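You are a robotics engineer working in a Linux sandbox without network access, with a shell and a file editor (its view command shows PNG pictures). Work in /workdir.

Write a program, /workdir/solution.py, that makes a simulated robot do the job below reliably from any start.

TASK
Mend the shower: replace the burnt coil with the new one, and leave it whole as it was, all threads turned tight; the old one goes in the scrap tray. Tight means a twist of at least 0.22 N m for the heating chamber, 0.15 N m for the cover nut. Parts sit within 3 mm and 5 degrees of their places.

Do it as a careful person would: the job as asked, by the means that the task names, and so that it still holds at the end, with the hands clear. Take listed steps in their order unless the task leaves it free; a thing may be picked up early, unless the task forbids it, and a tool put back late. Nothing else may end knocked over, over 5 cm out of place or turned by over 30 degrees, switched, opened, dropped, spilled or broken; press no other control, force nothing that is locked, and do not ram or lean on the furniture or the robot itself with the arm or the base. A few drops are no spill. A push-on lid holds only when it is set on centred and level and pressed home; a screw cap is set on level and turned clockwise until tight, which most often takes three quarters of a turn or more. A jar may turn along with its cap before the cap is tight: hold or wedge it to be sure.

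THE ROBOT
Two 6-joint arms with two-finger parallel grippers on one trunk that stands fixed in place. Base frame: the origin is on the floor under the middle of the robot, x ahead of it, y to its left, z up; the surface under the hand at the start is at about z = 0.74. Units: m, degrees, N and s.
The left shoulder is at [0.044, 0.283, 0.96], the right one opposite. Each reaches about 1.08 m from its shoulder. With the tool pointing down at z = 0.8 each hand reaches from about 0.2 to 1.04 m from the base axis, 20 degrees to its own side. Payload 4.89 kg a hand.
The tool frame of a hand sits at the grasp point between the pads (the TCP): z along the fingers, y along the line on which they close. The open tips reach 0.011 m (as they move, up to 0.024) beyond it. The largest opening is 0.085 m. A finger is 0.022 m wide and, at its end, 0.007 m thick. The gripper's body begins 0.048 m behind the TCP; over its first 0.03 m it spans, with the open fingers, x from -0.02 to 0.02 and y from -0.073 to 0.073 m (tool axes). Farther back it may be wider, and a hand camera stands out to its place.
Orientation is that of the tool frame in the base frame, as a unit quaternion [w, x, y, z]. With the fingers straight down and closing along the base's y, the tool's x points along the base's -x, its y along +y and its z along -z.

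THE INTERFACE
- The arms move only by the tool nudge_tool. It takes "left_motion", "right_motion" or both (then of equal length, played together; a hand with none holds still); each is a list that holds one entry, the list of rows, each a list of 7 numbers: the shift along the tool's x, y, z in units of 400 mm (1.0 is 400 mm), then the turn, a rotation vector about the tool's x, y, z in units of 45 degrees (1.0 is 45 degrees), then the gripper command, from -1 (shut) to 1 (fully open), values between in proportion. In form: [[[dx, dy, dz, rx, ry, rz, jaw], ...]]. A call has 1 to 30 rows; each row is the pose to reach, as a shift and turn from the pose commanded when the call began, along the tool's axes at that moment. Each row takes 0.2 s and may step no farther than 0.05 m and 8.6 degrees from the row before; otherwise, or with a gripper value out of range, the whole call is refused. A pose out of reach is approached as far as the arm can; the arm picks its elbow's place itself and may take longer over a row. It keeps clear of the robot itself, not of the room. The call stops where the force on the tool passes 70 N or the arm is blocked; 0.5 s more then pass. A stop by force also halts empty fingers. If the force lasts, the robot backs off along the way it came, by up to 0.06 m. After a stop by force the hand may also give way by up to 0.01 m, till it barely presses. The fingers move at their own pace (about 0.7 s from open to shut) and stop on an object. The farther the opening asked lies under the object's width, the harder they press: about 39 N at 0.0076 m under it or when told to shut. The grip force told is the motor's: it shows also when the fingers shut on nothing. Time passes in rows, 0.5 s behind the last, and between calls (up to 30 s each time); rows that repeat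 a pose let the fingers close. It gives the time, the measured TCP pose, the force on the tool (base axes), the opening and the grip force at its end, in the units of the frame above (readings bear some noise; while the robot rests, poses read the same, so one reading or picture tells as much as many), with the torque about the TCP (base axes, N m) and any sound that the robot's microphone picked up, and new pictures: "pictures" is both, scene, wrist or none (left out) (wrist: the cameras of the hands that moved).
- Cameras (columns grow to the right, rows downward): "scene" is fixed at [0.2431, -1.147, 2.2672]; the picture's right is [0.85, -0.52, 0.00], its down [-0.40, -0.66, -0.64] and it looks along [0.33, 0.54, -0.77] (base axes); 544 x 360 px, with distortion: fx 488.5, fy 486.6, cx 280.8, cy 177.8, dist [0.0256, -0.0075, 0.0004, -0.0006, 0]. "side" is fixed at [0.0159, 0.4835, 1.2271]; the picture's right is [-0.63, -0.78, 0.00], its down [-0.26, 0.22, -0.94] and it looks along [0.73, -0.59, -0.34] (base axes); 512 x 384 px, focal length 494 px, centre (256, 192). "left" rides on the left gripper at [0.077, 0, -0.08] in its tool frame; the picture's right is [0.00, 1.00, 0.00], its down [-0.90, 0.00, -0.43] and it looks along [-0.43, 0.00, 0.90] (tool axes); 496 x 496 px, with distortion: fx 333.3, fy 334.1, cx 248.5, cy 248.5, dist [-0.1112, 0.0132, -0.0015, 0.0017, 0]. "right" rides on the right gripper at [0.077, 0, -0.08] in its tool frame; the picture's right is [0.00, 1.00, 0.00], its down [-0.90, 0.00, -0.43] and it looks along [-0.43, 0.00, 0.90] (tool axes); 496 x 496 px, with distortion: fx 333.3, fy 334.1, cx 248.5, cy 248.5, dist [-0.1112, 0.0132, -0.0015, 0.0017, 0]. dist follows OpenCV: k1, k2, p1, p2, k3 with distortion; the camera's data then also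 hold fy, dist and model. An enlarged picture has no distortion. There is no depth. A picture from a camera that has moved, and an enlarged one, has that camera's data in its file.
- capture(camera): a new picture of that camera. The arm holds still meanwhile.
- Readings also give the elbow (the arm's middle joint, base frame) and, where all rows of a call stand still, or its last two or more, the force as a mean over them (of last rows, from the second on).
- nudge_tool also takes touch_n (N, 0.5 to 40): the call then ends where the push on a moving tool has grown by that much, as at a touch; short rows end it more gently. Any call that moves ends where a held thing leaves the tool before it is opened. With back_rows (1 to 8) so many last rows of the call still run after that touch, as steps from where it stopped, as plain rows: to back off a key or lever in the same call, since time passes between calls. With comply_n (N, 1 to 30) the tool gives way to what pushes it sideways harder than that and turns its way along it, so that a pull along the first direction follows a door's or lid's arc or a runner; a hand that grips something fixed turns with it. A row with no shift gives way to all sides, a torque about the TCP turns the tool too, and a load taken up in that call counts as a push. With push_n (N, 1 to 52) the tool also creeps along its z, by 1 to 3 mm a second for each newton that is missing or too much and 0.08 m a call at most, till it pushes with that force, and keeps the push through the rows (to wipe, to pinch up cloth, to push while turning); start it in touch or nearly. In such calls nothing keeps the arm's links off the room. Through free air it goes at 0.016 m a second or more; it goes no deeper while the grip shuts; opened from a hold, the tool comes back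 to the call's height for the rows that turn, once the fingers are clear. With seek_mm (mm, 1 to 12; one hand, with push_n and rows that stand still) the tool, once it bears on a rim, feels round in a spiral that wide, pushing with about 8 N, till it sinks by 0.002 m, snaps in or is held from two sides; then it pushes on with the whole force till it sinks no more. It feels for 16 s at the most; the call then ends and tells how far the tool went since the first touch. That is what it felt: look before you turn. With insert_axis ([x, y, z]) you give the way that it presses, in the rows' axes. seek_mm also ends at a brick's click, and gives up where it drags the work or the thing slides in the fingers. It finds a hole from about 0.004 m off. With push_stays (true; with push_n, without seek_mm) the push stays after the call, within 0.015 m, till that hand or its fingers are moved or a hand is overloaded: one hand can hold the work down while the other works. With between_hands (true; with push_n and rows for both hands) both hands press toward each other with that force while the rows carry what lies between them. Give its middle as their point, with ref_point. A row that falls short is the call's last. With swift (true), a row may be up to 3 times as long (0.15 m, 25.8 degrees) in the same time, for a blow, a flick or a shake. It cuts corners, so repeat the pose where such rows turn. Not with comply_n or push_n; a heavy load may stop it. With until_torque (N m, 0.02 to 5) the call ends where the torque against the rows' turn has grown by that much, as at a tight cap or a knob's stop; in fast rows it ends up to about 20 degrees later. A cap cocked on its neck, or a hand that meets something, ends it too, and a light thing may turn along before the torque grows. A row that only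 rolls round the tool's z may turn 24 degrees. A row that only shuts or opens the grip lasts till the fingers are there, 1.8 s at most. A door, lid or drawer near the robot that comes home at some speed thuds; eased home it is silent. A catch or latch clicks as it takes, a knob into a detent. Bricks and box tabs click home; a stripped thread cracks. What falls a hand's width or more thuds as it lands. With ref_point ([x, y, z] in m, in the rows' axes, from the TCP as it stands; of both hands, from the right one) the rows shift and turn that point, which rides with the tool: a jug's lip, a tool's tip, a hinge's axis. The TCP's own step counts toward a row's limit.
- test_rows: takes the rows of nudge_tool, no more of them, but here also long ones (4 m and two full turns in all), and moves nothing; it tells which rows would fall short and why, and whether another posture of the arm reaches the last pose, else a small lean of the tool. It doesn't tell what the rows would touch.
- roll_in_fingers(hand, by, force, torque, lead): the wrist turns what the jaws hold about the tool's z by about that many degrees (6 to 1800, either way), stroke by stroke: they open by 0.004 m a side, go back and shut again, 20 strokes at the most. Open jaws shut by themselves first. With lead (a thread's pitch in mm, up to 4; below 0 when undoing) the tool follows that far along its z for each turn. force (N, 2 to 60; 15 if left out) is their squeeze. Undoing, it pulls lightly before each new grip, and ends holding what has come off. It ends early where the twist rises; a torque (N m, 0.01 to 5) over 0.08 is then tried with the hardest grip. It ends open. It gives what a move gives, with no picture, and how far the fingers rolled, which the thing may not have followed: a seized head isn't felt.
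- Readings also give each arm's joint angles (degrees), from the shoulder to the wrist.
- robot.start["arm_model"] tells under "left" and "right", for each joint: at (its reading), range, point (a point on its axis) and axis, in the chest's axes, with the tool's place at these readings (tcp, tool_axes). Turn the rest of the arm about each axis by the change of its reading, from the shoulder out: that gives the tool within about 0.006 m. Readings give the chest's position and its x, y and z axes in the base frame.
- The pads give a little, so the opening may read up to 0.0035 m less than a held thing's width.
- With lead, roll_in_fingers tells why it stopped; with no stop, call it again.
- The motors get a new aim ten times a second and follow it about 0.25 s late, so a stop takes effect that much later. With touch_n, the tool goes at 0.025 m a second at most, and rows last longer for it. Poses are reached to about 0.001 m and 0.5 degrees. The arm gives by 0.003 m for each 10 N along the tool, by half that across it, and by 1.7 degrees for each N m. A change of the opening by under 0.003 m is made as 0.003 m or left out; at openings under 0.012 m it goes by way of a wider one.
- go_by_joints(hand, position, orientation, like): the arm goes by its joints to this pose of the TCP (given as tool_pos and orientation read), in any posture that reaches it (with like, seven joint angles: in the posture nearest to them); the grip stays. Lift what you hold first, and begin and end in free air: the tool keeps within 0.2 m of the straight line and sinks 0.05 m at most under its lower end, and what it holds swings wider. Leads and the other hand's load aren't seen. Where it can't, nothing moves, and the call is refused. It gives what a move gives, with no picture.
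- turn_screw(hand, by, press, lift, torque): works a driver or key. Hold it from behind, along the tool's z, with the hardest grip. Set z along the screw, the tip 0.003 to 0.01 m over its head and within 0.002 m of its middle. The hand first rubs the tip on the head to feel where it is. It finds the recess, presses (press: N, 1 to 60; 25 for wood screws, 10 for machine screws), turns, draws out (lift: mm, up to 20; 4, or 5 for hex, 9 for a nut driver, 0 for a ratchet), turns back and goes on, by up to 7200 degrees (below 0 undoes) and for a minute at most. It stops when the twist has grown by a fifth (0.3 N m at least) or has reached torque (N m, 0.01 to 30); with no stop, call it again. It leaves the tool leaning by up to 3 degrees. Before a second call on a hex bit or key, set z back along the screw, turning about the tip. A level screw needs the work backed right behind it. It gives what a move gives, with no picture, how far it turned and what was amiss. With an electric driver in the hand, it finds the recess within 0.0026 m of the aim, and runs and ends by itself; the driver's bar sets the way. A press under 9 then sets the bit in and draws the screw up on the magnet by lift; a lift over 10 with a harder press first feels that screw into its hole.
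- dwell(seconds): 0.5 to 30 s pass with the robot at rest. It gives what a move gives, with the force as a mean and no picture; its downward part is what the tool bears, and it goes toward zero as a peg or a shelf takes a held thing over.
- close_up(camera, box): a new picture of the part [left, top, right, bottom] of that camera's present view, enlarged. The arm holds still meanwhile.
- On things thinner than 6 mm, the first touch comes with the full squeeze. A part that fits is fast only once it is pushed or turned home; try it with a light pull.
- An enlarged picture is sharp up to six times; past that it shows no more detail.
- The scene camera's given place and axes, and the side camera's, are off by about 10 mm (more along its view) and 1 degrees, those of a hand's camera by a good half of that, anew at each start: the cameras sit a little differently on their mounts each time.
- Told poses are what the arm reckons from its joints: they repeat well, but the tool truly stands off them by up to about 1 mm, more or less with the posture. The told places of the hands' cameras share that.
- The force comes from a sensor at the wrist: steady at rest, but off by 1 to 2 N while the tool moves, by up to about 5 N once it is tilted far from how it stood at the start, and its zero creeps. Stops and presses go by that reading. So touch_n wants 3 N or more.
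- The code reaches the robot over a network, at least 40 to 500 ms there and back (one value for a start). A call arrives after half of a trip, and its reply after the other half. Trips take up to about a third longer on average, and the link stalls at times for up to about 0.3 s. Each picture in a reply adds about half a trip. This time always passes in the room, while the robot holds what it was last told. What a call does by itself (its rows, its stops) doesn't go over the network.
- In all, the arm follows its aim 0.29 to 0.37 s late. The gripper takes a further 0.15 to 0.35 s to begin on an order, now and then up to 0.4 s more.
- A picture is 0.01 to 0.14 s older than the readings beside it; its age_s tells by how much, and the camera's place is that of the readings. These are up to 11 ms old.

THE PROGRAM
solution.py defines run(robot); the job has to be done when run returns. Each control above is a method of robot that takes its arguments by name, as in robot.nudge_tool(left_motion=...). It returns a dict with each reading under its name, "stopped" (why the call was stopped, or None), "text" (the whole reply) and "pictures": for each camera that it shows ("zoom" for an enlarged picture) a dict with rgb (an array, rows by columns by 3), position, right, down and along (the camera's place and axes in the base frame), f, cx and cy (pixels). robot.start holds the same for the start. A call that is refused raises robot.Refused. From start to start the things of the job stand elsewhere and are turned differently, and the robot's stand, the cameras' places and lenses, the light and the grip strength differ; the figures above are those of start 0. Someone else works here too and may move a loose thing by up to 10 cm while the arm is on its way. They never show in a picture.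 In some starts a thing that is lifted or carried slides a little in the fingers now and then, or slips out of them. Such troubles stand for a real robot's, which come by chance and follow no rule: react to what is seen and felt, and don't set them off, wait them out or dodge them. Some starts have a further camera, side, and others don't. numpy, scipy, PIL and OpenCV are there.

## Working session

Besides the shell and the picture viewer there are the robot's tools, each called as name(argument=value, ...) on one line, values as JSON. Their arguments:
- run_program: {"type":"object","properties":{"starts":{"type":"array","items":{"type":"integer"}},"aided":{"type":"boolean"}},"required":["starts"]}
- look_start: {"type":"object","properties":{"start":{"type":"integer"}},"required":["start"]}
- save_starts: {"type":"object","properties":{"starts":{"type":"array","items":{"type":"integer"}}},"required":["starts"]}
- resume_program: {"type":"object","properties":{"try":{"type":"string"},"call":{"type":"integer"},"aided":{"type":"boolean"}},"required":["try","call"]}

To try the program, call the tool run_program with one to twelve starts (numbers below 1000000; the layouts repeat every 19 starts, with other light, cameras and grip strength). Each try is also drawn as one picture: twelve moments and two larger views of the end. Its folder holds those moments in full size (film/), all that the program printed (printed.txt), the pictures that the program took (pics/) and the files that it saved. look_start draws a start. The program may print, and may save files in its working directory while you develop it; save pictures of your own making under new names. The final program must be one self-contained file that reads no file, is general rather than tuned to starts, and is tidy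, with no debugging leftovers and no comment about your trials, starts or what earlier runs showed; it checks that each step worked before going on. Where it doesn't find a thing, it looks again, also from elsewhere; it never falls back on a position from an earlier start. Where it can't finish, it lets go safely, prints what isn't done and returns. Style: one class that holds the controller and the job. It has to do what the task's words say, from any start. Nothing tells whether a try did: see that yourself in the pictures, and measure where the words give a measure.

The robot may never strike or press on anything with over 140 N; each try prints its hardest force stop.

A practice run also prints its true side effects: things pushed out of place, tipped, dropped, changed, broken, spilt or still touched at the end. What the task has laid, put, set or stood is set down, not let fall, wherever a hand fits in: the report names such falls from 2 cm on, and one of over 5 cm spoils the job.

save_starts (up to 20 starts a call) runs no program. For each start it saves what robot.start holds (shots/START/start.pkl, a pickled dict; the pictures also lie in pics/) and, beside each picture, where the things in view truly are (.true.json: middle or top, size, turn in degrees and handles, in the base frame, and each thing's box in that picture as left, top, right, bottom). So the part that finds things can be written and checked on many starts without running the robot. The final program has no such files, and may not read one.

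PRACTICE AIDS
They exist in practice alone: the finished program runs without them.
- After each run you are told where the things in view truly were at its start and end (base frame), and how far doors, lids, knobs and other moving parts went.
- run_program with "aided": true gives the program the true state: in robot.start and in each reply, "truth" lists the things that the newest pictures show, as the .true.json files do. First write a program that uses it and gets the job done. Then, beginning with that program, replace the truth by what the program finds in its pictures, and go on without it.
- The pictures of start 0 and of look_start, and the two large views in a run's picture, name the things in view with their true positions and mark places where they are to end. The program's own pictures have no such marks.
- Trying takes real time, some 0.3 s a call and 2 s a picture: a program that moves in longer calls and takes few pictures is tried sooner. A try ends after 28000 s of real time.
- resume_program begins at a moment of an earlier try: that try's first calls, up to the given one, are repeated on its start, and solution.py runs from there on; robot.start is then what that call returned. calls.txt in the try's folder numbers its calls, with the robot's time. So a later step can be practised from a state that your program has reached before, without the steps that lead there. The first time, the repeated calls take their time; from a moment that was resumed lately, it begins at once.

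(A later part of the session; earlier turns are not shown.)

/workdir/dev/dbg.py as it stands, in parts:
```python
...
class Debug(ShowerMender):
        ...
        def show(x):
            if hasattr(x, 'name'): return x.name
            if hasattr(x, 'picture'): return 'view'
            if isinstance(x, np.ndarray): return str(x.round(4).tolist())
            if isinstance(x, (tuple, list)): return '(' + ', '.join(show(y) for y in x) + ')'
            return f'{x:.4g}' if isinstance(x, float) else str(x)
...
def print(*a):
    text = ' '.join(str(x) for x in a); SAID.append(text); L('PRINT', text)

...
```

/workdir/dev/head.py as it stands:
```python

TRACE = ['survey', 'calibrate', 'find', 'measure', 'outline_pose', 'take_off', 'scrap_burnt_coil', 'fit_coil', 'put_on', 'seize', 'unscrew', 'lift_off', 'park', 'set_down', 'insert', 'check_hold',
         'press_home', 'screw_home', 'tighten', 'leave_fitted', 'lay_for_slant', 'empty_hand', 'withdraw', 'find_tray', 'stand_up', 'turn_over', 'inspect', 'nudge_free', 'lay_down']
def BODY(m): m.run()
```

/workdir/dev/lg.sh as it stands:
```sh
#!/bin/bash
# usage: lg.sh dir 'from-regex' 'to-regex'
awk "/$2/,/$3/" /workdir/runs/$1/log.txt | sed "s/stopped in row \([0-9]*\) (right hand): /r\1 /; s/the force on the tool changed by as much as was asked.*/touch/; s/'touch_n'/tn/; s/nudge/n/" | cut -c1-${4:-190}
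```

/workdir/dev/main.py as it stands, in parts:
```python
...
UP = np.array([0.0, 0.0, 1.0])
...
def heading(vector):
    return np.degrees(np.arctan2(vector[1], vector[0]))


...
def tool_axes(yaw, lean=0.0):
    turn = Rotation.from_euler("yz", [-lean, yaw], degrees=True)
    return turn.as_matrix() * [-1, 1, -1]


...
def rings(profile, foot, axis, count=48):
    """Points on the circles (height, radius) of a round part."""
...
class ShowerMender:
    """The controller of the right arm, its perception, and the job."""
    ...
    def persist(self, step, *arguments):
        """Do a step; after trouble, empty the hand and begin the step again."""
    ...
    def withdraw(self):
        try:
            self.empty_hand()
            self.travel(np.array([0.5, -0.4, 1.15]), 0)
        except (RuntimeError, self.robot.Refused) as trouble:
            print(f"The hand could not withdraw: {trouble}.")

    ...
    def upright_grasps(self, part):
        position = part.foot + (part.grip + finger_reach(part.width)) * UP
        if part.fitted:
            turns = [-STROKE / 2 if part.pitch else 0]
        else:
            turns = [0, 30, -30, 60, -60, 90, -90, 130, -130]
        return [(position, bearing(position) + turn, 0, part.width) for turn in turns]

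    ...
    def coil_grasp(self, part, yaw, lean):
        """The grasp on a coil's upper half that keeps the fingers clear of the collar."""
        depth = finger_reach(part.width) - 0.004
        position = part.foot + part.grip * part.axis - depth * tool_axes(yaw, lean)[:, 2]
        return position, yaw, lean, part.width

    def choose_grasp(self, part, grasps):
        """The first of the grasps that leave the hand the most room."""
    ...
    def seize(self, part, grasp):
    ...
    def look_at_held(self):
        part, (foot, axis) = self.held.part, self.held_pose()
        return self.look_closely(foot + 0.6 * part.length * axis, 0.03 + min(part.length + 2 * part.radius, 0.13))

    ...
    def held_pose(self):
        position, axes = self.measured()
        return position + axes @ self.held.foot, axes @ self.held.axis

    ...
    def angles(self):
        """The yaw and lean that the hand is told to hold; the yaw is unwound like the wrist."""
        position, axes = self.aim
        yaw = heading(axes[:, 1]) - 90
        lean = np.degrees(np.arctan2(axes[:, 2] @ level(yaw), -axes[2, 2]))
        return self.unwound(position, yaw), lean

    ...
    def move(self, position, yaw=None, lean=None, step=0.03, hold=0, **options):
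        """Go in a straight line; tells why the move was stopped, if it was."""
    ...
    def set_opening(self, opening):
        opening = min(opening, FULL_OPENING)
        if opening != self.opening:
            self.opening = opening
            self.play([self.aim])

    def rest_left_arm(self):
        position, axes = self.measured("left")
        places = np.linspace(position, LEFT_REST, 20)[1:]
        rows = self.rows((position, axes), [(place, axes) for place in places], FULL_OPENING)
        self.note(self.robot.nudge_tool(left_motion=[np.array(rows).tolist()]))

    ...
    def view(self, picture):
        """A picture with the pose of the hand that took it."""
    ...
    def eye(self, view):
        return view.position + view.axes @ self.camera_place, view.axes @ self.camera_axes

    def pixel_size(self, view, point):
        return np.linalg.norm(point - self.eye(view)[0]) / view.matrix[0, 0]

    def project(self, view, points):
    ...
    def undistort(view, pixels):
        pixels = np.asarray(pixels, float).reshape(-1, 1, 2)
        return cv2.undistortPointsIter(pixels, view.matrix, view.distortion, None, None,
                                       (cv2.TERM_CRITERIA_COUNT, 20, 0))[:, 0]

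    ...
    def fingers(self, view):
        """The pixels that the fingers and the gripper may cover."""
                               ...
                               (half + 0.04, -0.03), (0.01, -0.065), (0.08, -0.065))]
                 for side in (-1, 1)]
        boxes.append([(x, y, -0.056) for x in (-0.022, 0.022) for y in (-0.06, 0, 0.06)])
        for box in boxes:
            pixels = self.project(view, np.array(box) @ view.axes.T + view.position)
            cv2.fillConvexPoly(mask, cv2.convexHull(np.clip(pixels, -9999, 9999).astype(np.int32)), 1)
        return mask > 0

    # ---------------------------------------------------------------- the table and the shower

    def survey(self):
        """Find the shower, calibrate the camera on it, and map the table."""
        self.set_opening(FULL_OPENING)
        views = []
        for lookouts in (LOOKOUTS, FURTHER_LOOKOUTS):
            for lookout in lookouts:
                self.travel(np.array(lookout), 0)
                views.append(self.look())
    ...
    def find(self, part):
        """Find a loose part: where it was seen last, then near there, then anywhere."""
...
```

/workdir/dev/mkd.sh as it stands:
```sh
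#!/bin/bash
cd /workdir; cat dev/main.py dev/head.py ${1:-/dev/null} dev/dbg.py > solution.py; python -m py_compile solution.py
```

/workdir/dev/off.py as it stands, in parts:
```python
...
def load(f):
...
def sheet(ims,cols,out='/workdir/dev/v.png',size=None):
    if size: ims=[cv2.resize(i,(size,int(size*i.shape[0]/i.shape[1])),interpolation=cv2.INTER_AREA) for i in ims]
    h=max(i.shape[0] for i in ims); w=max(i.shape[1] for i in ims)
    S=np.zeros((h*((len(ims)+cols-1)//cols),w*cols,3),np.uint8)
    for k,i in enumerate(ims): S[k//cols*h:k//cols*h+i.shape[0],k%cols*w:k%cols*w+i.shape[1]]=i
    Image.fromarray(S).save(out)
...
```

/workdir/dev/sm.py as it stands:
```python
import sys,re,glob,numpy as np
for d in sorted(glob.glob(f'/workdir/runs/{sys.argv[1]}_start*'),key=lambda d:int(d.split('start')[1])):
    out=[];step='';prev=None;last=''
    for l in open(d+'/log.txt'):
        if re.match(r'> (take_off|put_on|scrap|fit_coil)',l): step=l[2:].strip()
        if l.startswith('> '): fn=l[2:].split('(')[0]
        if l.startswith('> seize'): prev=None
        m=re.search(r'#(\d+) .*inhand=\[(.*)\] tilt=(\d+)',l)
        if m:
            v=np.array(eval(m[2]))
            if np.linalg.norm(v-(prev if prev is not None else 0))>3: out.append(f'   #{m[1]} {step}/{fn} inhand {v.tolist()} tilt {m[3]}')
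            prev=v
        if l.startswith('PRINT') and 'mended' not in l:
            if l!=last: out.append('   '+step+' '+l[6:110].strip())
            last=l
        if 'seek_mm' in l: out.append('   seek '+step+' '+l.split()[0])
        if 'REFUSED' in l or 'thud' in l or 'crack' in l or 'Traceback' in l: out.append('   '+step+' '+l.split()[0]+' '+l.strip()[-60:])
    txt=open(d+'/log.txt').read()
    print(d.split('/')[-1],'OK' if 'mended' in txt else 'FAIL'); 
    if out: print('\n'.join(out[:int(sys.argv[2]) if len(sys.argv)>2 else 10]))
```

run_program(starts=[20,21,23,25,26,27,28,29,30,31,33,37], aided=true)

```text
start 20: the program ran to its end; ended at 687 s after 312 calls; force stops 0; side effects: none; picture: runs/018_start20/film.png
truly, at the start (base frame, m): spray cover middle [0.91, -0.2, 0.859], turned -90.0 degrees; rubber washer middle [0.91, -0.2, 0.907], turned -90.0 degrees; new coil middle [0.771, -0.262, 0.753], turned 98.0 degrees; cover nut middle [0.91, -0.2, 0.921], turned -90.0 degrees; shower scrap top [0.87, 0.13, 0.744], turned -90.0 degrees
truly, at the end (base frame, m): spray cover middle [0.911, -0.2, 0.859], turned -90.0 degrees; rubber washer middle [0.909, -0.2, 0.907], turned -90.0 degrees; new coil middle [0.91, -0.2, 0.834], turned -161.0 degrees; heating chamber middle [0.91, -0.2, 0.869], turned 149.0 degrees; cover nut middle [0.91, -0.2, 0.921], turned -180.0 degrees; burnt coil middle [0.864, 0.122, 0.769], turned -70.0 degrees; shower scrap top [0.87, 0.13, 0.744], turned -90.0 degrees
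t=687.2 calls=312 wall=830 cpu=5 The shower is mended.

start 21: the program ran to its end; ended at 564 s after 307 calls; force stops 0; side effects: none; picture: runs/018_start21/film.png
truly, at the start (base frame, m): spray cover middle [0.91, -0.2, 0.859], turned -90.0 degrees; rubber washer middle [0.91, -0.2, 0.907], turned -90.0 degrees; new coil middle [0.821, -0.222, 0.753], turned -100.0 degrees; cover nut middle [0.91, -0.2, 0.921], turned -90.0 degrees; shower scrap top [0.87, 0.13, 0.744], turned -90.0 degrees
truly, at the end (base frame, m): spray cover middle [0.91, -0.2, 0.859], turned -90.0 degrees; rubber washer middle [0.91, -0.201, 0.907], turned -90.0 degrees; new coil middle [0.91, -0.2, 0.834], turned 177.0 degrees; heating chamber middle [0.91, -0.2, 0.869], turned 149.0 degrees; cover nut middle [0.91, -0.2, 0.921], turned -22.0 degrees; burnt coil middle [0.864, 0.124, 0.769], turned -70.0 degrees; shower scrap top [0.87, 0.13, 0.744], turned -90.0 degrees
t=563.8 calls=307 wall=711 cpu=5 The shower is mended.

start 23: the program ran to its end; ended at 595 s after 315 calls; force stops 0; side effects: none; picture: runs/018_start23/film.png
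truly, at the start (base frame, m): spray cover middle [0.86, -0.15, 0.859], turned -90.0 degrees; rubber washer middle [0.86, -0.15, 0.907], turned -90.0 degrees; new coil middle [0.939, -0.348, 0.753], turned -30.0 degrees; cover nut middle [0.86, -0.15, 0.921], turned -90.0 degrees; shower scrap top [0.82, 0.18, 0.744], turned -90.0 degrees
truly, at the end (base frame, m): spray cover middle [0.86, -0.15, 0.859], turned -90.0 degrees; rubber washer middle [0.86, -0.15, 0.907], turned -91.0 degrees; new coil middle [0.86, -0.15, 0.834], turned -161.0 degrees; heating chamber middle [0.86, -0.15, 0.869], turned 144.0 degrees; cover nut middle [0.86, -0.15, 0.921], turned -24.0 degrees; burnt coil middle [0.813, 0.174, 0.769], turned -69.0 degrees; shower scrap top [0.82, 0.18, 0.744], turned -90.0 degrees
t=595.3 calls=315 wall=737 cpu=5 Trying again: the spray cover slipped out of the fingers. | The shower is mended.

start 25: the program ran to its end; ended at 634 s after 299 calls; force stops 0; side effects: none; picture: runs/018_start25/film.png
truly, at the start (base frame, m): spray cover middle [0.76, -0.1, 0.859], turned -90.0 degrees; rubber washer middle [0.76, -0.1, 0.907], turned -90.0 degrees; new coil middle [0.58, -0.415, 0.753], turned 63.0 degrees; cover nut middle [0.76, -0.1, 0.921], turned -90.0 degrees; shower scrap top [0.72, 0.23, 0.744], turned -90.0 degrees; scrap tray middle [0.72, 0.23, 0.751], turned -90.0 degrees
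truly, at the end (base frame, m): spray cover middle [0.761, -0.1, 0.859], turned -90.0 degrees; rubber washer middle [0.76, -0.1, 0.907], turned -90.0 degrees; new coil middle [0.76, -0.1, 0.834], turned -172.0 degrees; heating chamber middle [0.76, -0.1, 0.869], turned 149.0 degrees; cover nut middle [0.76, -0.1, 0.921], turned -27.0 degrees; burnt coil middle [0.713, 0.221, 0.769], turned -69.0 degrees; shower scrap top [0.72, 0.23, 0.744], turned -90.0 degrees
t=633.8 calls=299 wall=798 cpu=4 The shower is mended.

start 26: the program ran to its end; ended at 623 s after 313 calls; force stops 0; side effects: none; picture: runs/018_start26/film.png
truly, at the start (base frame, m): spray cover middle [0.81, -0.25, 0.859], turned -90.0 degrees; rubber washer middle [0.81, -0.25, 0.907], turned -90.0 degrees; new coil middle [0.702, -0.303, 0.753], turned 82.0 degrees; cover nut middle [0.81, -0.25, 0.921], turned -90.0 degrees; shower scrap top [0.77, 0.08, 0.744], turned -90.0 degrees
truly, at the end (base frame, m): spray cover middle [0.81, -0.25, 0.859], turned -90.0 degrees; rubber washer middle [0.809, -0.25, 0.907], turned -90.0 degrees; new coil middle [0.81, -0.25, 0.834], turned -167.0 degrees; heating chamber middle [0.81, -0.25, 0.869], turned 149.0 degrees; cover nut middle [0.81, -0.25, 0.921], turned 4.0 degrees; burnt coil middle [0.762, 0.071, 0.769], turned -67.0 degrees; shower scrap top [0.77, 0.08, 0.744], turned -90.0 degrees
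t=622.8 calls=313 wall=789 cpu=7 The shower is mended.

start 27: the program ran to its end; ended at 585 s after 307 calls; force stops 0; side effects: none; picture: runs/018_start27/film.png
truly, at the start (base frame, m): spray cover middle [0.76, -0.2, 0.859], turned -90.0 degrees; rubber washer middle [0.76, -0.2, 0.907], turned -90.0 degrees; new coil middle [0.631, -0.482, 0.753], turned -8.0 degrees; cover nut middle [0.76, -0.2, 0.921], turned -90.0 degrees; shower scrap top [0.72, 0.13, 0.744], turned -90.0 degrees
truly, at the end (base frame, m): spray cover middle [0.76, -0.2, 0.859], turned -90.0 degrees; rubber washer middle [0.759, -0.2, 0.907], turned -90.0 degrees; new coil middle [0.76, -0.2, 0.834], turned 178.0 degrees; heating chamber middle [0.76, -0.2, 0.869], turned 119.0 degrees; cover nut middle [0.76, -0.2, 0.921], turned -21.0 degrees; burnt coil middle [0.713, 0.123, 0.769], turned -67.0 degrees; shower scrap top [0.72, 0.13, 0.744], turned -90.0 degrees
t=585.0 calls=307 wall=732 cpu=4 The shower is mended.

start 28: the program ran to its end; ended at 555 s after 305 calls; force stops 0; side effects: none; picture: runs/018_start28/film.png
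truly, at the start (base frame, m): spray cover middle [0.81, -0.2, 0.859], turned -90.0 degrees; rubber washer middle [0.81, -0.2, 0.907], turned -90.0 degrees; new coil middle [0.832, -0.395, 0.753], turned 128.0 degrees; cover nut middle [0.81, -0.2, 0.921], turned -90.0 degrees; shower scrap top [0.77, 0.13, 0.744], turned -90.0 degrees
truly, at the end (base frame, m): spray cover middle [0.81, -0.2, 0.859], turned -90.0 degrees; rubber washer middle [0.81, -0.2, 0.907], turned -90.0 degrees; new coil middle [0.81, -0.2, 0.834], turned 177.0 degrees; heating chamber middle [0.81, -0.2, 0.869], turned 148.0 degrees; cover nut middle [0.81, -0.2, 0.921], turned -21.0 degrees; burnt coil middle [0.763, 0.125, 0.769], turned -68.0 degrees; shower scrap top [0.77, 0.13, 0.744], turned -90.0 degrees
t=555.1 calls=305 wall=686 cpu=5 The shower is mended.

start 29: the program ran to its end; ended at 609 s after 314 calls; force stops 0; side effects: none; picture: runs/018_start29/film.png
truly, at the start (base frame, m): spray cover middle [0.86, -0.2, 0.859], turned -90.0 degrees; rubber washer middle [0.86, -0.2, 0.907], turned -90.0 degrees; new coil middle [0.879, -0.359, 0.753], turned -3.0 degrees; cover nut middle [0.86, -0.2, 0.921], turned -90.0 degrees; shower scrap top [0.82, 0.13, 0.744], turned -90.0 degrees
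truly, at the end (base frame, m): spray cover middle [0.86, -0.2, 0.859], turned -95.0 degrees; rubber washer middle [0.859, -0.2, 0.907], turned -90.0 degrees; new coil middle [0.86, -0.2, 0.834], turned -165.0 degrees; heating chamber middle [0.86, -0.2, 0.869], turned 149.0 degrees; cover nut middle [0.86, -0.2, 0.921], turned -39.0 degrees; burnt coil middle [0.812, 0.123, 0.769], turned -69.0 degrees; shower scrap top [0.82, 0.13, 0.744], turned -90.0 degrees
t=609.3 calls=314 wall=765 cpu=5 The shower is mended.

start 30: the program ran to its end; ended at 465 s after 269 calls; force stops 0; side effects: shower seal is still touched; picture: runs/018_start30/film.png
truly, at the start (base frame, m): spray cover middle [0.81, -0.1, 0.859], turned -90.0 degrees; rubber washer middle [0.81, -0.1, 0.907], turned -90.0 degrees; new coil middle [0.758, -0.313, 0.753], turned 80.0 degrees; cover nut middle [0.81, -0.1, 0.921], turned -90.0 degrees; shower scrap top [0.77, 0.23, 0.744], turned -90.0 degrees; scrap tray middle [0.77, 0.23, 0.751], turned -90.0 degrees
truly, at the end (base frame, m): spray cover middle [0.81, -0.1, 0.859], turned -90.0 degrees; rubber washer middle [0.499, -0.399, 1.129], turned -105.0 degrees; new coil middle [0.81, -0.1, 0.834], turned -167.0 degrees; heating chamber middle [0.81, -0.1, 0.869], turned 148.0 degrees; cover nut middle [0.66, -0.099, 0.75], turned -166.0 degrees; burnt coil middle [0.763, 0.223, 0.769], turned -69.0 degrees; shower scrap top [0.77, 0.23, 0.744], turned -90.0 degrees
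t=464.6 calls=269 wall=552 cpu=5 Trying again: the fingers missed the rubber washer. | Trying again: the fingers missed the rubber washer. | Trying again: the fingers missed the rubber washer. | Trying again: the fingers missed the rubber washer. | Stopped: the fingers missed the rubber washer. Not done: fit the rubber washer, fit the cover nut.

start 31: the program ran to its end; ended at 568 s after 311 calls; force stops 0; side effects: none; picture: runs/018_start31/film.png
truly, at the start (base frame, m): spray cover middle [0.76, -0.2, 0.859], turned -90.0 degrees; rubber washer middle [0.76, -0.2, 0.907], turned -90.0 degrees; new coil middle [0.744, -0.423, 0.753], turned -131.0 degrees; cover nut middle [0.76, -0.2, 0.921], turned -90.0 degrees; shower scrap top [0.72, 0.13, 0.744], turned -90.0 degrees; scrap tray middle [0.72, 0.13, 0.751], turned -90.0 degrees
truly, at the end (base frame, m): spray cover middle [0.76, -0.2, 0.859], turned -90.0 degrees; rubber washer middle [0.759, -0.2, 0.907], turned -9.0 degrees; new coil middle [0.76, -0.2, 0.834], turned 178.0 degrees; heating chamber middle [0.76, -0.2, 0.869], turned 149.0 degrees; cover nut middle [0.76, -0.2, 0.921], turned -21.0 degrees; burnt coil middle [0.713, 0.122, 0.769], turned -67.0 degrees; shower scrap top [0.72, 0.13, 0.744], turned -90.0 degrees
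t=568.1 calls=311 wall=718 cpu=5 Trying again: the rubber washer slipped out of the fingers. | The shower is mended.

start 33: the program ran to its end; ended at 609 s after 317 calls; force stops 0; side effects: none; picture: runs/018_start33/film.png
truly, at the start (base frame, m): spray cover middle [0.91, -0.2, 0.859], turned -90.0 degrees; rubber washer middle [0.91, -0.2, 0.907], turned -90.0 degrees; new coil middle [0.913, -0.537, 0.753], turned -12.0 degrees; cover nut middle [0.91, -0.2, 0.921], turned -90.0 degrees; shower scrap top [0.87, 0.13, 0.744], turned -90.0 degrees
truly, at the end (base frame, m): spray cover middle [0.91, -0.2, 0.859], turned -90.0 degrees; rubber washer middle [0.909, -0.2, 0.907], turned -90.0 degrees; new coil middle [0.91, -0.2, 0.834], turned -162.0 degrees; heating chamber middle [0.91, -0.2, 0.869], turned 149.0 degrees; cover nut middle [0.91, -0.2, 0.921], turned -21.0 degrees; burnt coil middle [0.864, 0.125, 0.769], turned -69.0 degrees; shower scrap top [0.87, 0.13, 0.744], turned -90.0 degrees
t=609.1 calls=317 wall=744 cpu=4 The shower is mended.

start 37: the program ran to its end; ended at 748 s after 351 calls; force stops 0; side effects: none; picture: runs/018_start37/film.png
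truly, at the start (base frame, m): spray cover middle [0.76, -0.15, 0.859], turned -90.0 degrees; rubber washer middle [0.76, -0.15, 0.907], turned -90.0 degrees; new coil middle [0.753, -0.27, 0.753], turned 62.0 degrees; cover nut middle [0.76, -0.15, 0.921], turned -90.0 degrees; shower scrap top [0.72, 0.18, 0.744], turned -90.0 degrees; scrap tray middle [0.72, 0.18, 0.751], turned -90.0 degrees
truly, at the end (base frame, m): spray cover middle [0.76, -0.15, 0.859], turned -87.0 degrees; rubber washer middle [0.759, -0.15, 0.907], turned -89.0 degrees; new coil middle [0.76, -0.15, 0.834], turned 158.0 degrees; heating chamber middle [0.76, -0.15, 0.869], turned 156.0 degrees; cover nut middle [0.76, -0.15, 0.921], turned -24.0 degrees; burnt coil middle [0.713, 0.174, 0.769], turned -67.0 degrees; shower scrap top [0.72, 0.18, 0.744], turned -90.0 degrees
t=748.2 calls=351 wall=869 cpu=6 Trying again: the spray cover slipped out of the fingers. | Trying again: the fingers missed the spray cover. | Trying again: the fingers missed the rubber washer. | Trying again: the fingers missed the rubber washer. | Trying again: the fingers missed the rubber washer. | The shower is mended.
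```

```bash
cd /workdir; python dev/sm.py 018 9; dev/lg.sh 018_start30 '^> put_on.rubber' '^! put_on' 150 | grep -v "^>" | head -14; grep -h "missed the rubber" -B1 runs/018_start3[07]/log.txt | grep -o "w=[0-9.]* g=[0-9.]*" | tr '\n' ';'
```

```text
018_start20 OK
   seek fit_coil() #188
018_start21 OK
018_start23 OK
   #101 take_off(spray cover)/lift_off inhand [-0.0, 0.0, 24.6] tilt 0
   take_off(spray cover) Trying again: the spray cover slipped out of the fingers.
018_start25 OK
018_start26 OK
018_start27 OK
018_start28 OK
018_start29 OK
018_start30 FAIL
   put_on(rubber washer) Trying again: the fingers missed the rubber washer.
   put_on(rubber washer) Stopped: the fingers missed the rubber washer. Not done: fit the rubber washer, fit the cover nut.
018_start31 OK
   #88 take_off(rubber washer)/set_down inhand [1.7, -5.6, 23.5] tilt 0
   take_off(rubber washer) Trying again: the rubber washer slipped out of the fingers.
   seek fit_coil() #190
018_start33 OK
018_start37 OK
   #101 take_off(spray cover)/lift_off inhand [-0.8, 1.2, 45.4] tilt 0
   take_off(spray cover) Trying again: the spray cover slipped out of the fingers.
   put_on(spray cover) Trying again: the fingers missed the spray cover.
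   put_on(rubber washer) Trying again: the fingers missed the rubber washer.
  #229 t=406.9 n1  p=[811.0, -100.4, 914.1] F=[0.6, 0.2, -0.3] Tz=0.01 w=84.7 g=0.0 j6=-0.1 
  #230 t=409.8 n11  p=[710.9, 36.4, 834.3] F=[0.7, 0.1, 0.3] Tz=0.01 w=84.7 g=0.0 j6=0.0 
  #231 t=None close {'box': [167, 178, 326, 337]}
< outline_pose -> ([0.72, 0.0406, 0.7394], [0.0, 0.0, 1.0])  0.29683847086936066
< measure -> True err=[0.0, -0.4, -0.6] truth=[0.72, 0.041, 0.744] yaw=-78.0 tilt=0 fresh=True 
  #232 t=411.6 n1  p=[711.0, 36.3, 834.1] F=[0.7, 0.1, 0.3] Tz=0.01 w=52.7 g=0.1 j6=0.0 
  #233 t=412.8 n2  p=[720.2, 40.7, 785.9] F=[0.3, 0.4, 0.5] Tz=0.01 w=52.7 g=0.0 j6=0.0 
  #234 t=413.6 go_by  p=[720.3, 40.8, 785.9] F=[0.2, 0.2, -0.2] Tz=0.01 w=52.7 g=0.0 j6=0.0 
  #235 t=415.3 n5 {tn: 6} p=[720.1, 40.5, 764.6] F=[0.4, 0.4, -0.4] Tz=0.01 w=52.7 g=0.0 j6=-0.1 
  #236 t=417.5 n1  p=[720.1, 40.5, 764.8] F=[0.3, 0.1, -0.2] Tz=0.01 w=32.0 g=22.0 j6=-0.1 
! seize: the fingers missed the rubber washer
! put_on: the fingers missed the rubber washer
  #237 t=419.1 n1  p=[720.1, 40.5, 764.8] F=[0.4, 0.3, -0.3] Tz=0.02 w=85.3 g=0.1 j6=-0.1 
  #238 t=420.4 n3  p=[711.2, 36.4, 834.2] F=[0.2, 0.1, -0.7] Tz=-0.01 w=85.3 g=0.0 j6=-0.1 
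w=32.0 g=22.0;w=32.0 g=21.2;w=32.0 g=18.9;w=32.0 g=21.1;w=32.0 g=21.4;w=32.0 g=20.1;w=32.0 g=19.6;w=32.0 g=19.7;
```

```bash
cd /workdir; f(){ grep -E "^  #($2) " runs/018_start$1/log.txt | sed "s/stopped in row \([0-9]*\) (right hand): /r\1 /; s/'touch_n'/tn/; s/nudge/n/; s/Tz=[-0-9.]* //; s/j6=[-0-9.]* //" | cut -c1-${3:-250}; echo; }; f 23 "99|10[01]"; f 37 "99|10[01]"; f 31 "8[3-9]"; f 20 "18[5-9]|190" 170;  f 31 "18[7-9]|19[0-2]" 170; grep -h "measure.*spray" -A0 runs/018_start37/log.txt | head; grep -h "^< measure" runs/018_start37/log.txt | cut -c1-120
```

```text
  #99 t=186.3 n1  p=[859.7, -150.2, 914.1] F=[-0.1, -0.1, 0.5] w=39.1 g=37.0 
  #100 t=None close {'box': [73, 106, 422, 455]}
  #101 t=188.2 n10 {tn: 15} p=[859.6, -150.1, 938.9] F=[0.1, -0.2, -0.5] w=16.3 g=1.8 inhand=[-0.0, 0.0, 24.6] tilt=0 STOP r6 the held thing left the tool; the commanded pose is now the measured one

  #99 t=212.3 n1  p=[759.8, -150.2, 914.9] F=[-0.2, 0.3, -0.1] w=39.1 g=43.4 
  #100 t=None close {'box': [68, 105, 433, 469]}
  #101 t=216.0 n10 {tn: 15} p=[759.4, -150.1, 959.9] F=[-0.2, 0.3, -0.8] w=28.6 g=0.0 inhand=[-0.8, 1.2, 45.4] tilt=0 STOP r10 the held thing left the tool; the commanded pose is now the measured one

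  #83 t=152.0 n5 {tn: 6} p=[759.5, -200.2, 926.0] F=[0.6, 0.0, 0.8] w=53.2 g=0.0 
  #84 t=154.1 n1  p=[759.5, -200.2, 926.1] F=[0.4, -0.3, 0.5] w=34.8 g=39.3 
  #85 t=None close {'box': [157, 218, 348, 409]}
  #86 t=156.5 n8 {tn: 15} p=[759.4, -200.0, 964.0] F=[-0.1, -0.4, -0.7] w=34.8 g=39.6 inhand=[-0.7, -0.0, -2.3] tilt=0 
  #87 t=None close {'box': [157, 218, 348, 409]}
  #88 t=159.5 n11  p=[759.9, -39.9, 788.8] F=[-0.3, -0.1, 0.8] w=28.4 g=0.0 inhand=[1.7, -5.6, 23.5] tilt=0 STOP r11 the held thing left the tool; the commanded pose is now the measured one
  #89 t=160.8 n1  p=[760.2, -40.0, 788.4] F=[0.3, 0.0, 0.4] w=85.2 g=0.1 

  #185 t=None close {'box': [104, 162, 395, 452]}
  #186 t=396.8 n12 {tn: 4} p=[896.6, -202.5, 858.3] F=[2.3, 0.8, -0.5] w=26.4 g=42.8 inhand=[1.7, 1.2, -0.7] tilt=1 STOP r12 the force on the tool changed by as much as w
  #187 t=398.2 n3 {tn: 4} p=[896.7, -202.5, 858.1] F=[4.9, 1.0, -1.4] w=26.4 g=42.2 inhand=[1.5, 1.3, -0.9] tilt=1 STOP r3 the force on the tool changed by as much as was
  #188 t=404.8 n3 {'push_n': 6, 'seek_mm': 5} p=[897.7, -201.6, 855.2] F=[1.9, -0.8, 0.5] w=26.4 g=42.8 inhand=[1.5, 1.4, -0.8] tilt=1 STOP r3 it sank and bears again, or
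  #189 t=406.2 n2 {tn: 4} p=[897.6, -201.8, 855.2] F=[2.2, -0.1, 1.2] w=26.4 g=42.6 inhand=[1.5, 0.6, -0.8] tilt=1 STOP r2 the force on the tool changed by as much as was
  #190 t=407.8 n3  p=[897.5, -201.7, 855.1] F=[2.0, -0.1, 3.5] w=26.4 g=42.6 inhand=[1.4, 0.5, -0.8] tilt=1 

  #187 t=None close {'box': [111, 172, 394, 455]}
  #188 t=329.3 n12 {tn: 4} p=[745.6, -201.6, 859.2] F=[-0.5, -0.1, 1.6] w=26.4 g=41.1 inhand=[0.9, 0.2, -1.5] tilt=0 STOP r11 the force on the tool changed by as much as 
  #189 t=330.5 n4 {tn: 4} p=[745.9, -201.6, 858.8] F=[-1.6, 0.4, 0.9] w=26.4 g=40.6 inhand=[1.5, 0.2, -1.2] tilt=0 STOP r3 the force on the tool changed by as much as was
  #190 t=338.6 n3 {'push_n': 6, 'seek_mm': 5} p=[747.4, -200.9, 854.4] F=[-1.9, -0.6, 1.5] w=26.4 g=41.0 inhand=[0.8, 0.6, -1.2] tilt=1 STOP r3 it sank and bears again, o
  #191 t=339.7 n2 {tn: 4} p=[747.3, -201.0, 854.3] F=[-1.3, -0.2, 1.5] w=26.4 g=41.2 inhand=[0.8, -0.3, -1.2] tilt=1 STOP r2 the force on the tool changed by as much as w
  #192 t=341.0 n3  p=[747.2, -201.1, 854.2] F=[-1.3, -0.2, 5.0] w=26.4 g=41.1 inhand=[0.6, -0.2, -1.2] tilt=1 

> measure(spray cover, [0.5803, -0.3197, 0.7836])
--
> measure(spray cover, [0.5807, -0.3196, 0.7836])
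--
> measure(spray cover, [0.5807, -0.3198, 0.7836])
--
> measure(spray cover, [0.5728, -0.236, 0.7699])
< measure -> True err=[0.2, 0.4, 0.4] truth=[0.753, -0.27, 0.753] yaw=62.0 tilt=90 fresh=True 
< measure -> True err=[-0.7, 0.1, -0.0] truth=[0.6, -0.14, 0.75] yaw=-167.0 tilt=0 fresh=True 
< measure -> True err=[0.2, 0.4, -0.4] truth=[0.7, 0.0, 0.744] yaw=-78.0 tilt=0 fresh=True 
< measure -> True err=[-0.3, 0.4, -0.4] truth=[0.581, -0.32, 0.784] yaw=-108.0 tilt=0 fresh=True 
< measure -> True err=[-0.1, -0.1, -0.4] truth=[0.8, -0.38, 0.794] yaw=-29.0 tilt=0 fresh=True 
< measure -> True err=[0.6, 0.8, 0.4] truth=[0.753, -0.27, 0.753] yaw=62.0 tilt=90 fresh=True 
< measure -> True err=[-0.4, 1.1, -0.6] truth=[0.569, 0.006, 0.754] yaw=146.0 tilt=90 fresh=True 
< measure -> True err=[0.1, 0.3, -0.4] truth=[0.8, -0.38, 0.794] yaw=-29.0 tilt=0 fresh=True 
< measure -> True err=[-0.3, 0.2, -0.4] truth=[0.581, -0.32, 0.784] yaw=-108.0 tilt=0 fresh=True 
< measure -> False err=[7.7, -77.8, -0.4] truth=[0.573, -0.242, 0.784] yaw=-108.0 tilt=0 fresh=True 
< measure -> True err=[0.4, 0.4, -0.4] truth=[0.573, -0.242, 0.784] yaw=-108.0 tilt=0 fresh=True 
< measure -> True err=[0.0, 0.4, -0.4] truth=[0.7, 0.0, 0.744] yaw=-78.0 tilt=0 fresh=True 
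< measure -> True err=[-0.3, 0.6, -0.4] truth=[0.7, 0.0, 0.744] yaw=-78.0 tilt=0 fresh=True 
< measure -> True err=[0.7, 1.5, -0.4] truth=[0.699, 0.0, 0.744] yaw=-79.0 tilt=0 fresh=True 
< measure -> True err=[0.7, 0.6, -0.4] truth=[0.699, 0.001, 0.744] yaw=-79.0 tilt=0 fresh=True 
< measure -> True err=[-1.3, -0.1, -0.0] truth=[0.6, -0.14, 0.75] yaw=-167.0 tilt=0 fresh=True 
```

```bash
cd /workdir; python - <<'E'
p='dev/main.py'; s=open(p).read()
def rep(a,b):
    global s
    assert s.count(a)==1,(s.count(a),a)
    s=s.replace(a,b)
rep('''    # ---------------------------------------------------------------- the table and the shower
''','''    # ---------------------------------------------------------------- the part in the fingers

    def edges(self, view, point):
        """The direction of the edge at each pixel, as a doubled angle; near 0 where there is none."""
        blur = 0.0005 / self.pixel_size(view, point)
        image = cv2.GaussianBlur(np.log(view.picture["rgb"].astype(np.float32) + 12), (0, 0), blur)
        slope = (cv2.Sobel(image, -1, 1, 0) + 1j * cv2.Sobel(image, -1, 0, 1)) * blur / 8
        return (slope ** 2).sum(2) / ((np.abs(slope) ** 2).sum(2) + 0.025 ** 2)

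    def marks(self, view):
        """Edge points on the held part, in the tool's frame, and their directions in the picture."""
        part, (foot, axis) = self.held.part, self.held_pose()
        corners = np.vstack([(0, 0), part.profile, (part.length, 0)])
        profile = np.linspace(corners[:-1], corners[1:], 40).reshape(-1, 2)
        surface = rings(profile, foot, axis, 200)
        origin, axes = self.eye(view)
        edges = self.edges(view, foot + part.length / 2 * axis)
        depth = np.ones(edges.shape, np.float32)
        u, v = np.clip(self.project(view, surface), 0, np.array(depth.shape[::-1]) - 1).astype(int).T
        np.minimum.at(depth, (v, u), (surface - origin) @ axes[:, 2])
        depth = ndimage.minimum_filter(depth, int(0.003 / self.pixel_size(view, foot)))
        v, u = np.nonzero((depth < 1) & (np.abs(edges) > 0.6) & ~self.fingers(view))
        some = np.linspace(0, len(u) - 1, min(len(u), 500)).astype(int)
        u, v = u[some], v[some]
        rays = np.c_[self.undistort(view, np.c_[u, v]), np.ones(len(u))]
        return (rays * depth[v, u, None]) @ self.camera_axes.T + self.camera_place, edges[v, u]

    def slide(self, view):
        """The turn and shift in the fingers that best lay the held part's marks on a picture."""
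        points, directions = self.held.marks
        middle = self.held.foot + self.held.part.grip * self.held.axis
        edges = self.edges(view, view.position + view.axes @ middle)
        edges[self.fingers(view)] = 0
        edges = np.pad(edges, 1)
        shifts = np.array([(x, 0, z) for x in range(-14, 15) for z in range(-6, 17)]) / 1000
        best = None
        for tilt in range(-24, 25, 3):
            turn = Rotation.from_euler("y", tilt, degrees=True).as_matrix()
            moved = (points - middle) @ turn.T + middle + shifts[:, None]
            pixels = self.project(view, moved @ view.axes.T + view.position) + 1.5
            u, v = np.moveaxis(np.clip(pixels, 0, np.array(edges.shape[::-1]) - 1).astype(int), -1, 0)
            scores = (edges[v, u] * directions.conj()).real.mean(1)
            if not tilt:
                self.still = scores[np.abs(shifts).max(1) < 0.0011].max()
            if best is None or scores.max() > best[0]:
                best = scores.max(), tilt, shifts[scores.argmax()]
        return best

    # ---------------------------------------------------------------- the table and the shower
''')
open(p,'w').write(s)
E
cat > dev/t5.py <<'E'
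from off import *
pat=sys.argv[1]; show=[]
for D in sorted(glob.glob('/workdir/runs/'+pat)):
    out=[]; ref=None
    for f in sorted(glob.glob(D+'/p*.pkl')):
        d=pickle.load(open(f,'rb'))
        if not d['held'] or 'dist' in d['pic'] and np.any(d['pic']['dist']): continue
        m,v=load(f)
        if 'check_hold' not in d['tag']:
            ref=m.marks(v)
            if len(show)<12:
                im=v.picture['rgb'].copy()
                for u in m.project(v,ref[0]@v.axes.T+v.position): cv2.circle(im,(int(u[0]),int(u[1])),2,(255,255,0),-1)
                fm=m.fingers(v); im[fm]=im[fm]//2+np.uint8([0,0,100]); show.append(im)
            continue
        m.held.marks=ref; sc,tilt,sh=m.slide(v)
        out.append(f"{m.held.part.name.split()[1][:3]} {m.still:.2f}/{sc:.2f}"+(f" [{sh[0]*1000:.0f},{sh[2]*1000:.0f},{tilt}]" if sc>m.still+0.005 else ''))
    print(D[-7:],'; '.join(out))
sheet(show,6,size=250)
E
time python dev/t5.py '018_start2[0135]'
```

```text
start20 nut 0.24/0.26 [-2,1,-6]; nut 0.23/0.23; was 0.41/0.42 [-2,2,-3]; was 0.34/0.36 [-8,10,-12]; cov 0.67/0.67; cov 0.63/0.63; cha 0.36/0.36; cha 0.40/0.40; coi 0.50/0.50; coi 0.44/0.44; coi 0.43/0.44 [-1,-1,-12]; coi 0.47/0.47; cha 0.46/0.46; cov 0.62/0.62; was 0.41/0.41; nut 0.16/0.18 [-2,1,-6]
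start21 nut 0.29/0.29 [-2,2,-3]; nut 0.26/0.26; was 0.45/0.46 [-2,2,-3]; was 0.36/0.38 [-6,7,-9]; cov 0.68/0.68; cov 0.64/0.64; cha 0.33/0.33; cha 0.37/0.37; coi 0.68/0.68; coi 0.61/0.61; coi 0.63/0.63; coi 0.53/0.53; cha 0.50/0.50; cov 0.61/0.61; was 0.40/0.43 [-6,7,-6]; nut 0.20/0.22 [-3,3,-3]
start23 nut 0.27/0.30 [-2,2,-3]; nut 0.23/0.24; was 0.37/0.38 [-7,8,-9]; was 0.34/0.36 [-7,8,-9]; cov 0.67/0.67; cov 0.62/0.62; cha 0.33/0.34; cha 0.37/0.37; coi 0.59/0.59; coi 0.51/0.51; coi 0.50/0.50; coi 0.55/0.55; cha 0.52/0.52; cov 0.62/0.62; was 0.48/0.49 [-6,7,-6]; nut 0.14/0.20 [-4,3,-9]
start25 nut 0.27/0.32 [-2,-1,-15]; nut 0.28/0.28; was 0.40/0.42 [-6,7,-6]; was 0.39/0.40; cov 0.69/0.69; cov 0.64/0.64; cha 0.37/0.37; cha 0.42/0.42; coi 0.62/0.62; coi 0.51/0.51; coi 0.42/0.42; cha 0.49/0.49; cov 0.63/0.63; was 0.42/0.44 [-4,5,-3]; nut 0.17/0.20 [-5,4,-6]
real	0m31.171s
user	0m28.603s
sys	0m1.399s
```

View /workdir/dev/v.png

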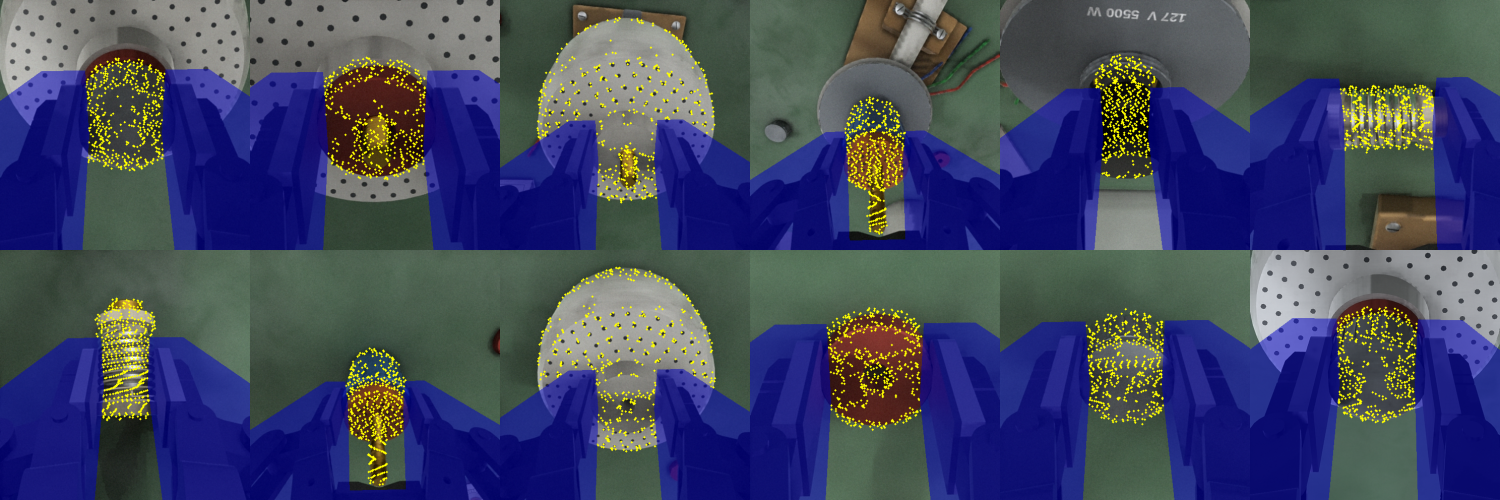

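```bash
cd /workdir; python - <<'E'
p='dev/main.py'; s=open(p).read()
def rep(a,b):
    global s
    assert s.count(a)==1,(s.count(a),a)
    s=s.replace(a,b)
old=s[s.index("    def edges(self, view, point):"):s.index("    def marks(self, view):")]
rep(old,'''    def edges(self, view):
        """Thin edges: at each pixel their clearness, with their doubled direction as its angle."""
        blur = self.blur(view)
        image = cv2.GaussianBlur(np.log(view.picture["rgb"].astype(np.float32) + 12), (0, 0), blur)
        slope = (cv2.Sobel(image, -1, 1, 0) + 1j * cv2.Sobel(image, -1, 0, 1)) * blur / 8
        doubled = (slope ** 2).sum(2)
        strength, angle = np.abs(doubled), np.angle(doubled) / 2
        pixels, across = np.indices(strength.shape), np.array([np.sin(angle), np.cos(angle)])
        beside = [ndimage.map_coordinates(strength, pixels + side * across, order=1) for side in (-1, 1)]
        crest = (strength > np.maximum(*beside)) & ~self.fingers(view)
        return crest * doubled / (strength + 0.04 ** 2)

    @staticmethod
    def blur(view):
        return max(1.2, 0.0035 * view.matrix[0, 0])

''')
rep("edges = self.edges(view, foot + part.length / 2 * axis)","edges = self.edges(view)")
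rep("(depth < 1) & (np.abs(edges) > 0.6) & ~self.fingers(view))","(depth < 1) & (np.abs(edges) > 0.4))")
rep('''        edges = self.edges(view, view.position + view.axes @ middle)
        edges[self.fingers(view)] = 0
        edges = np.pad(edges, 1)
''','''        width = 1.3 * self.blur(view)
        edges = np.pad(ndimage.gaussian_filter(self.edges(view), width) * 2.5 * width, 1)
''')
rep("scores = (edges[v, u] * directions.conj()).real.mean(1)","scores = (edges[v, u] @ directions.conj()).real / np.sum(np.abs(directions) ** 2)")
open(p,'w').write(s)
E
time python dev/t5.py '018_start2[0135]'
```

```text
start20 nut 0.38/0.38; nut 0.39/0.39; was 0.51/0.51; was 0.48/0.48; cov 0.56/0.56; cov 0.55/0.55; cha 0.38/0.38; cha 0.44/0.44; coi 0.55/0.55; coi 0.54/0.54; coi 0.55/0.55; coi 0.69/0.69; cha 0.45/0.45; cov 0.54/0.54; was 0.62/0.62; nut 0.30/0.32 [-2,2,-3]
start21 nut 0.39/0.43 [-4,3,-12]; nut 0.40/0.40; was 0.62/0.62; was 0.54/0.54; cov 0.55/0.55; cov 0.51/0.51; cha 0.44/0.44; cha 0.45/0.45; coi 0.84/0.84; coi 0.82/0.82; coi 0.73/0.73; coi 0.75/0.75; cha 0.57/0.57; cov 0.53/0.53; was 0.62/0.62; nut 0.32/0.34 [-3,3,-3]
start23 nut 0.38/0.45 [-2,1,-9]; nut 0.34/0.36 [-2,2,-3]; was 0.52/0.52; was 0.52/0.52; cov 0.55/0.55; cov 0.54/0.54; cha 0.45/0.45; cha 0.48/0.48; coi 0.73/0.73; coi 0.74/0.74; coi 0.67/0.67; coi 0.74/0.74; cha 0.61/0.61; cov 0.55/0.55; was 0.72/0.72; nut 0.29/0.36 [-4,3,-9]
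start25 nut 0.38/0.45 [-3,1,-12]; nut 0.37/0.37; was 0.54/0.54; was 0.54/0.54; cov 0.55/0.55; cov 0.51/0.51; cha 0.41/0.41; cha 0.46/0.46; coi 0.77/0.77; coi 0.70/0.70; coi 0.64/0.64; cha 0.57/0.57; cov 0.54/0.54; was 0.61/0.61; nut 0.33/0.33
real	0m31.793s
user	0m57.979s
sys	0m1.338s
```

View /workdir/dev/v.png

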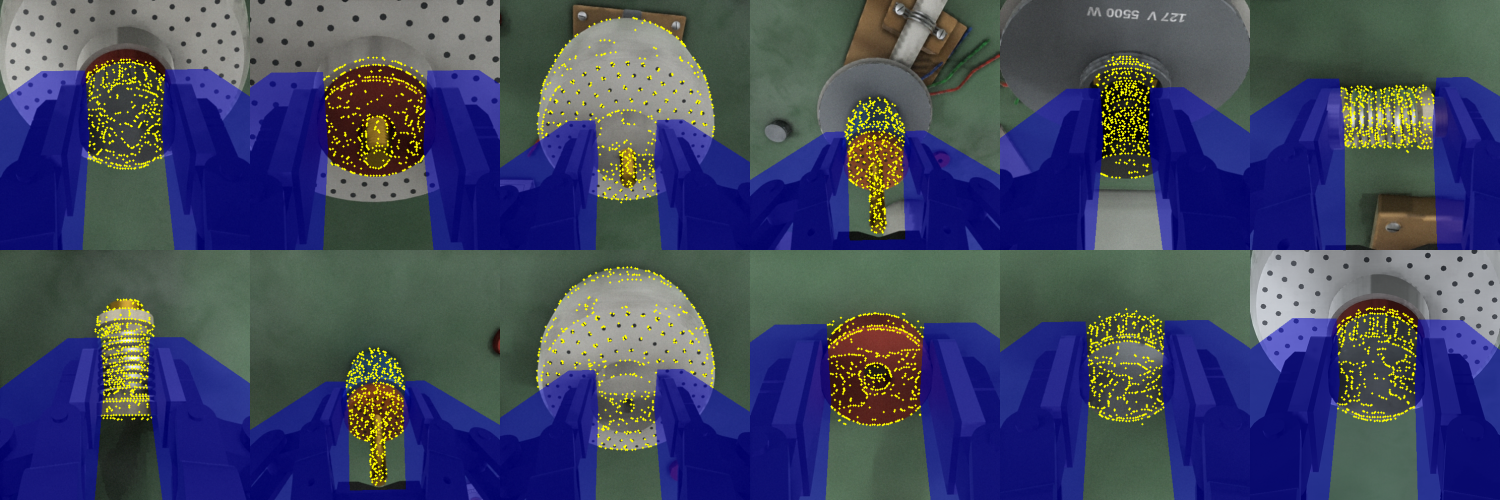

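```bash
cd /workdir; cat > dev/x1.py <<'E'
def BODY(m):
    m.rest_left_arm(); m.survey(); m.find(m.coil)
    def emul(part, grasp):
        m.seize(part, grasp)
        held = m.held; p0, R0 = m.aim; yaw, lean = m.angles()
        centre = part.foot + part.grip * part.axis
        m.set_opening(held.width + 0.005)
        for dz, tilt in ((0.002, 0), (0.004, 0), (0.008, 0), (0.004, 7), (0.006, -14), (0.01, 14)):
            R = tool_axes(yaw, lean + tilt)
            m.move(centre + R @ R0.T @ (p0 - centre) + dz * UP, yaw, lean + tilt, step=0.005)
            m.tag = f'check_hold emul {dz*1000:.0f} {tilt}'
            ShowerMender.look_at_held(m)
        m.held = None
    for part in m.casing:
        m.persist(m.take_off, part)
        emul(part, m.choose_grasp(part, m.upright_grasps(part)))
    emul(m.coil, m.coil_grasp(m.coil, heading(m.coil.axis), -45))
    m.withdraw()
E
dev/mkd.sh dev/x1.py
```

```text
(no output)
```

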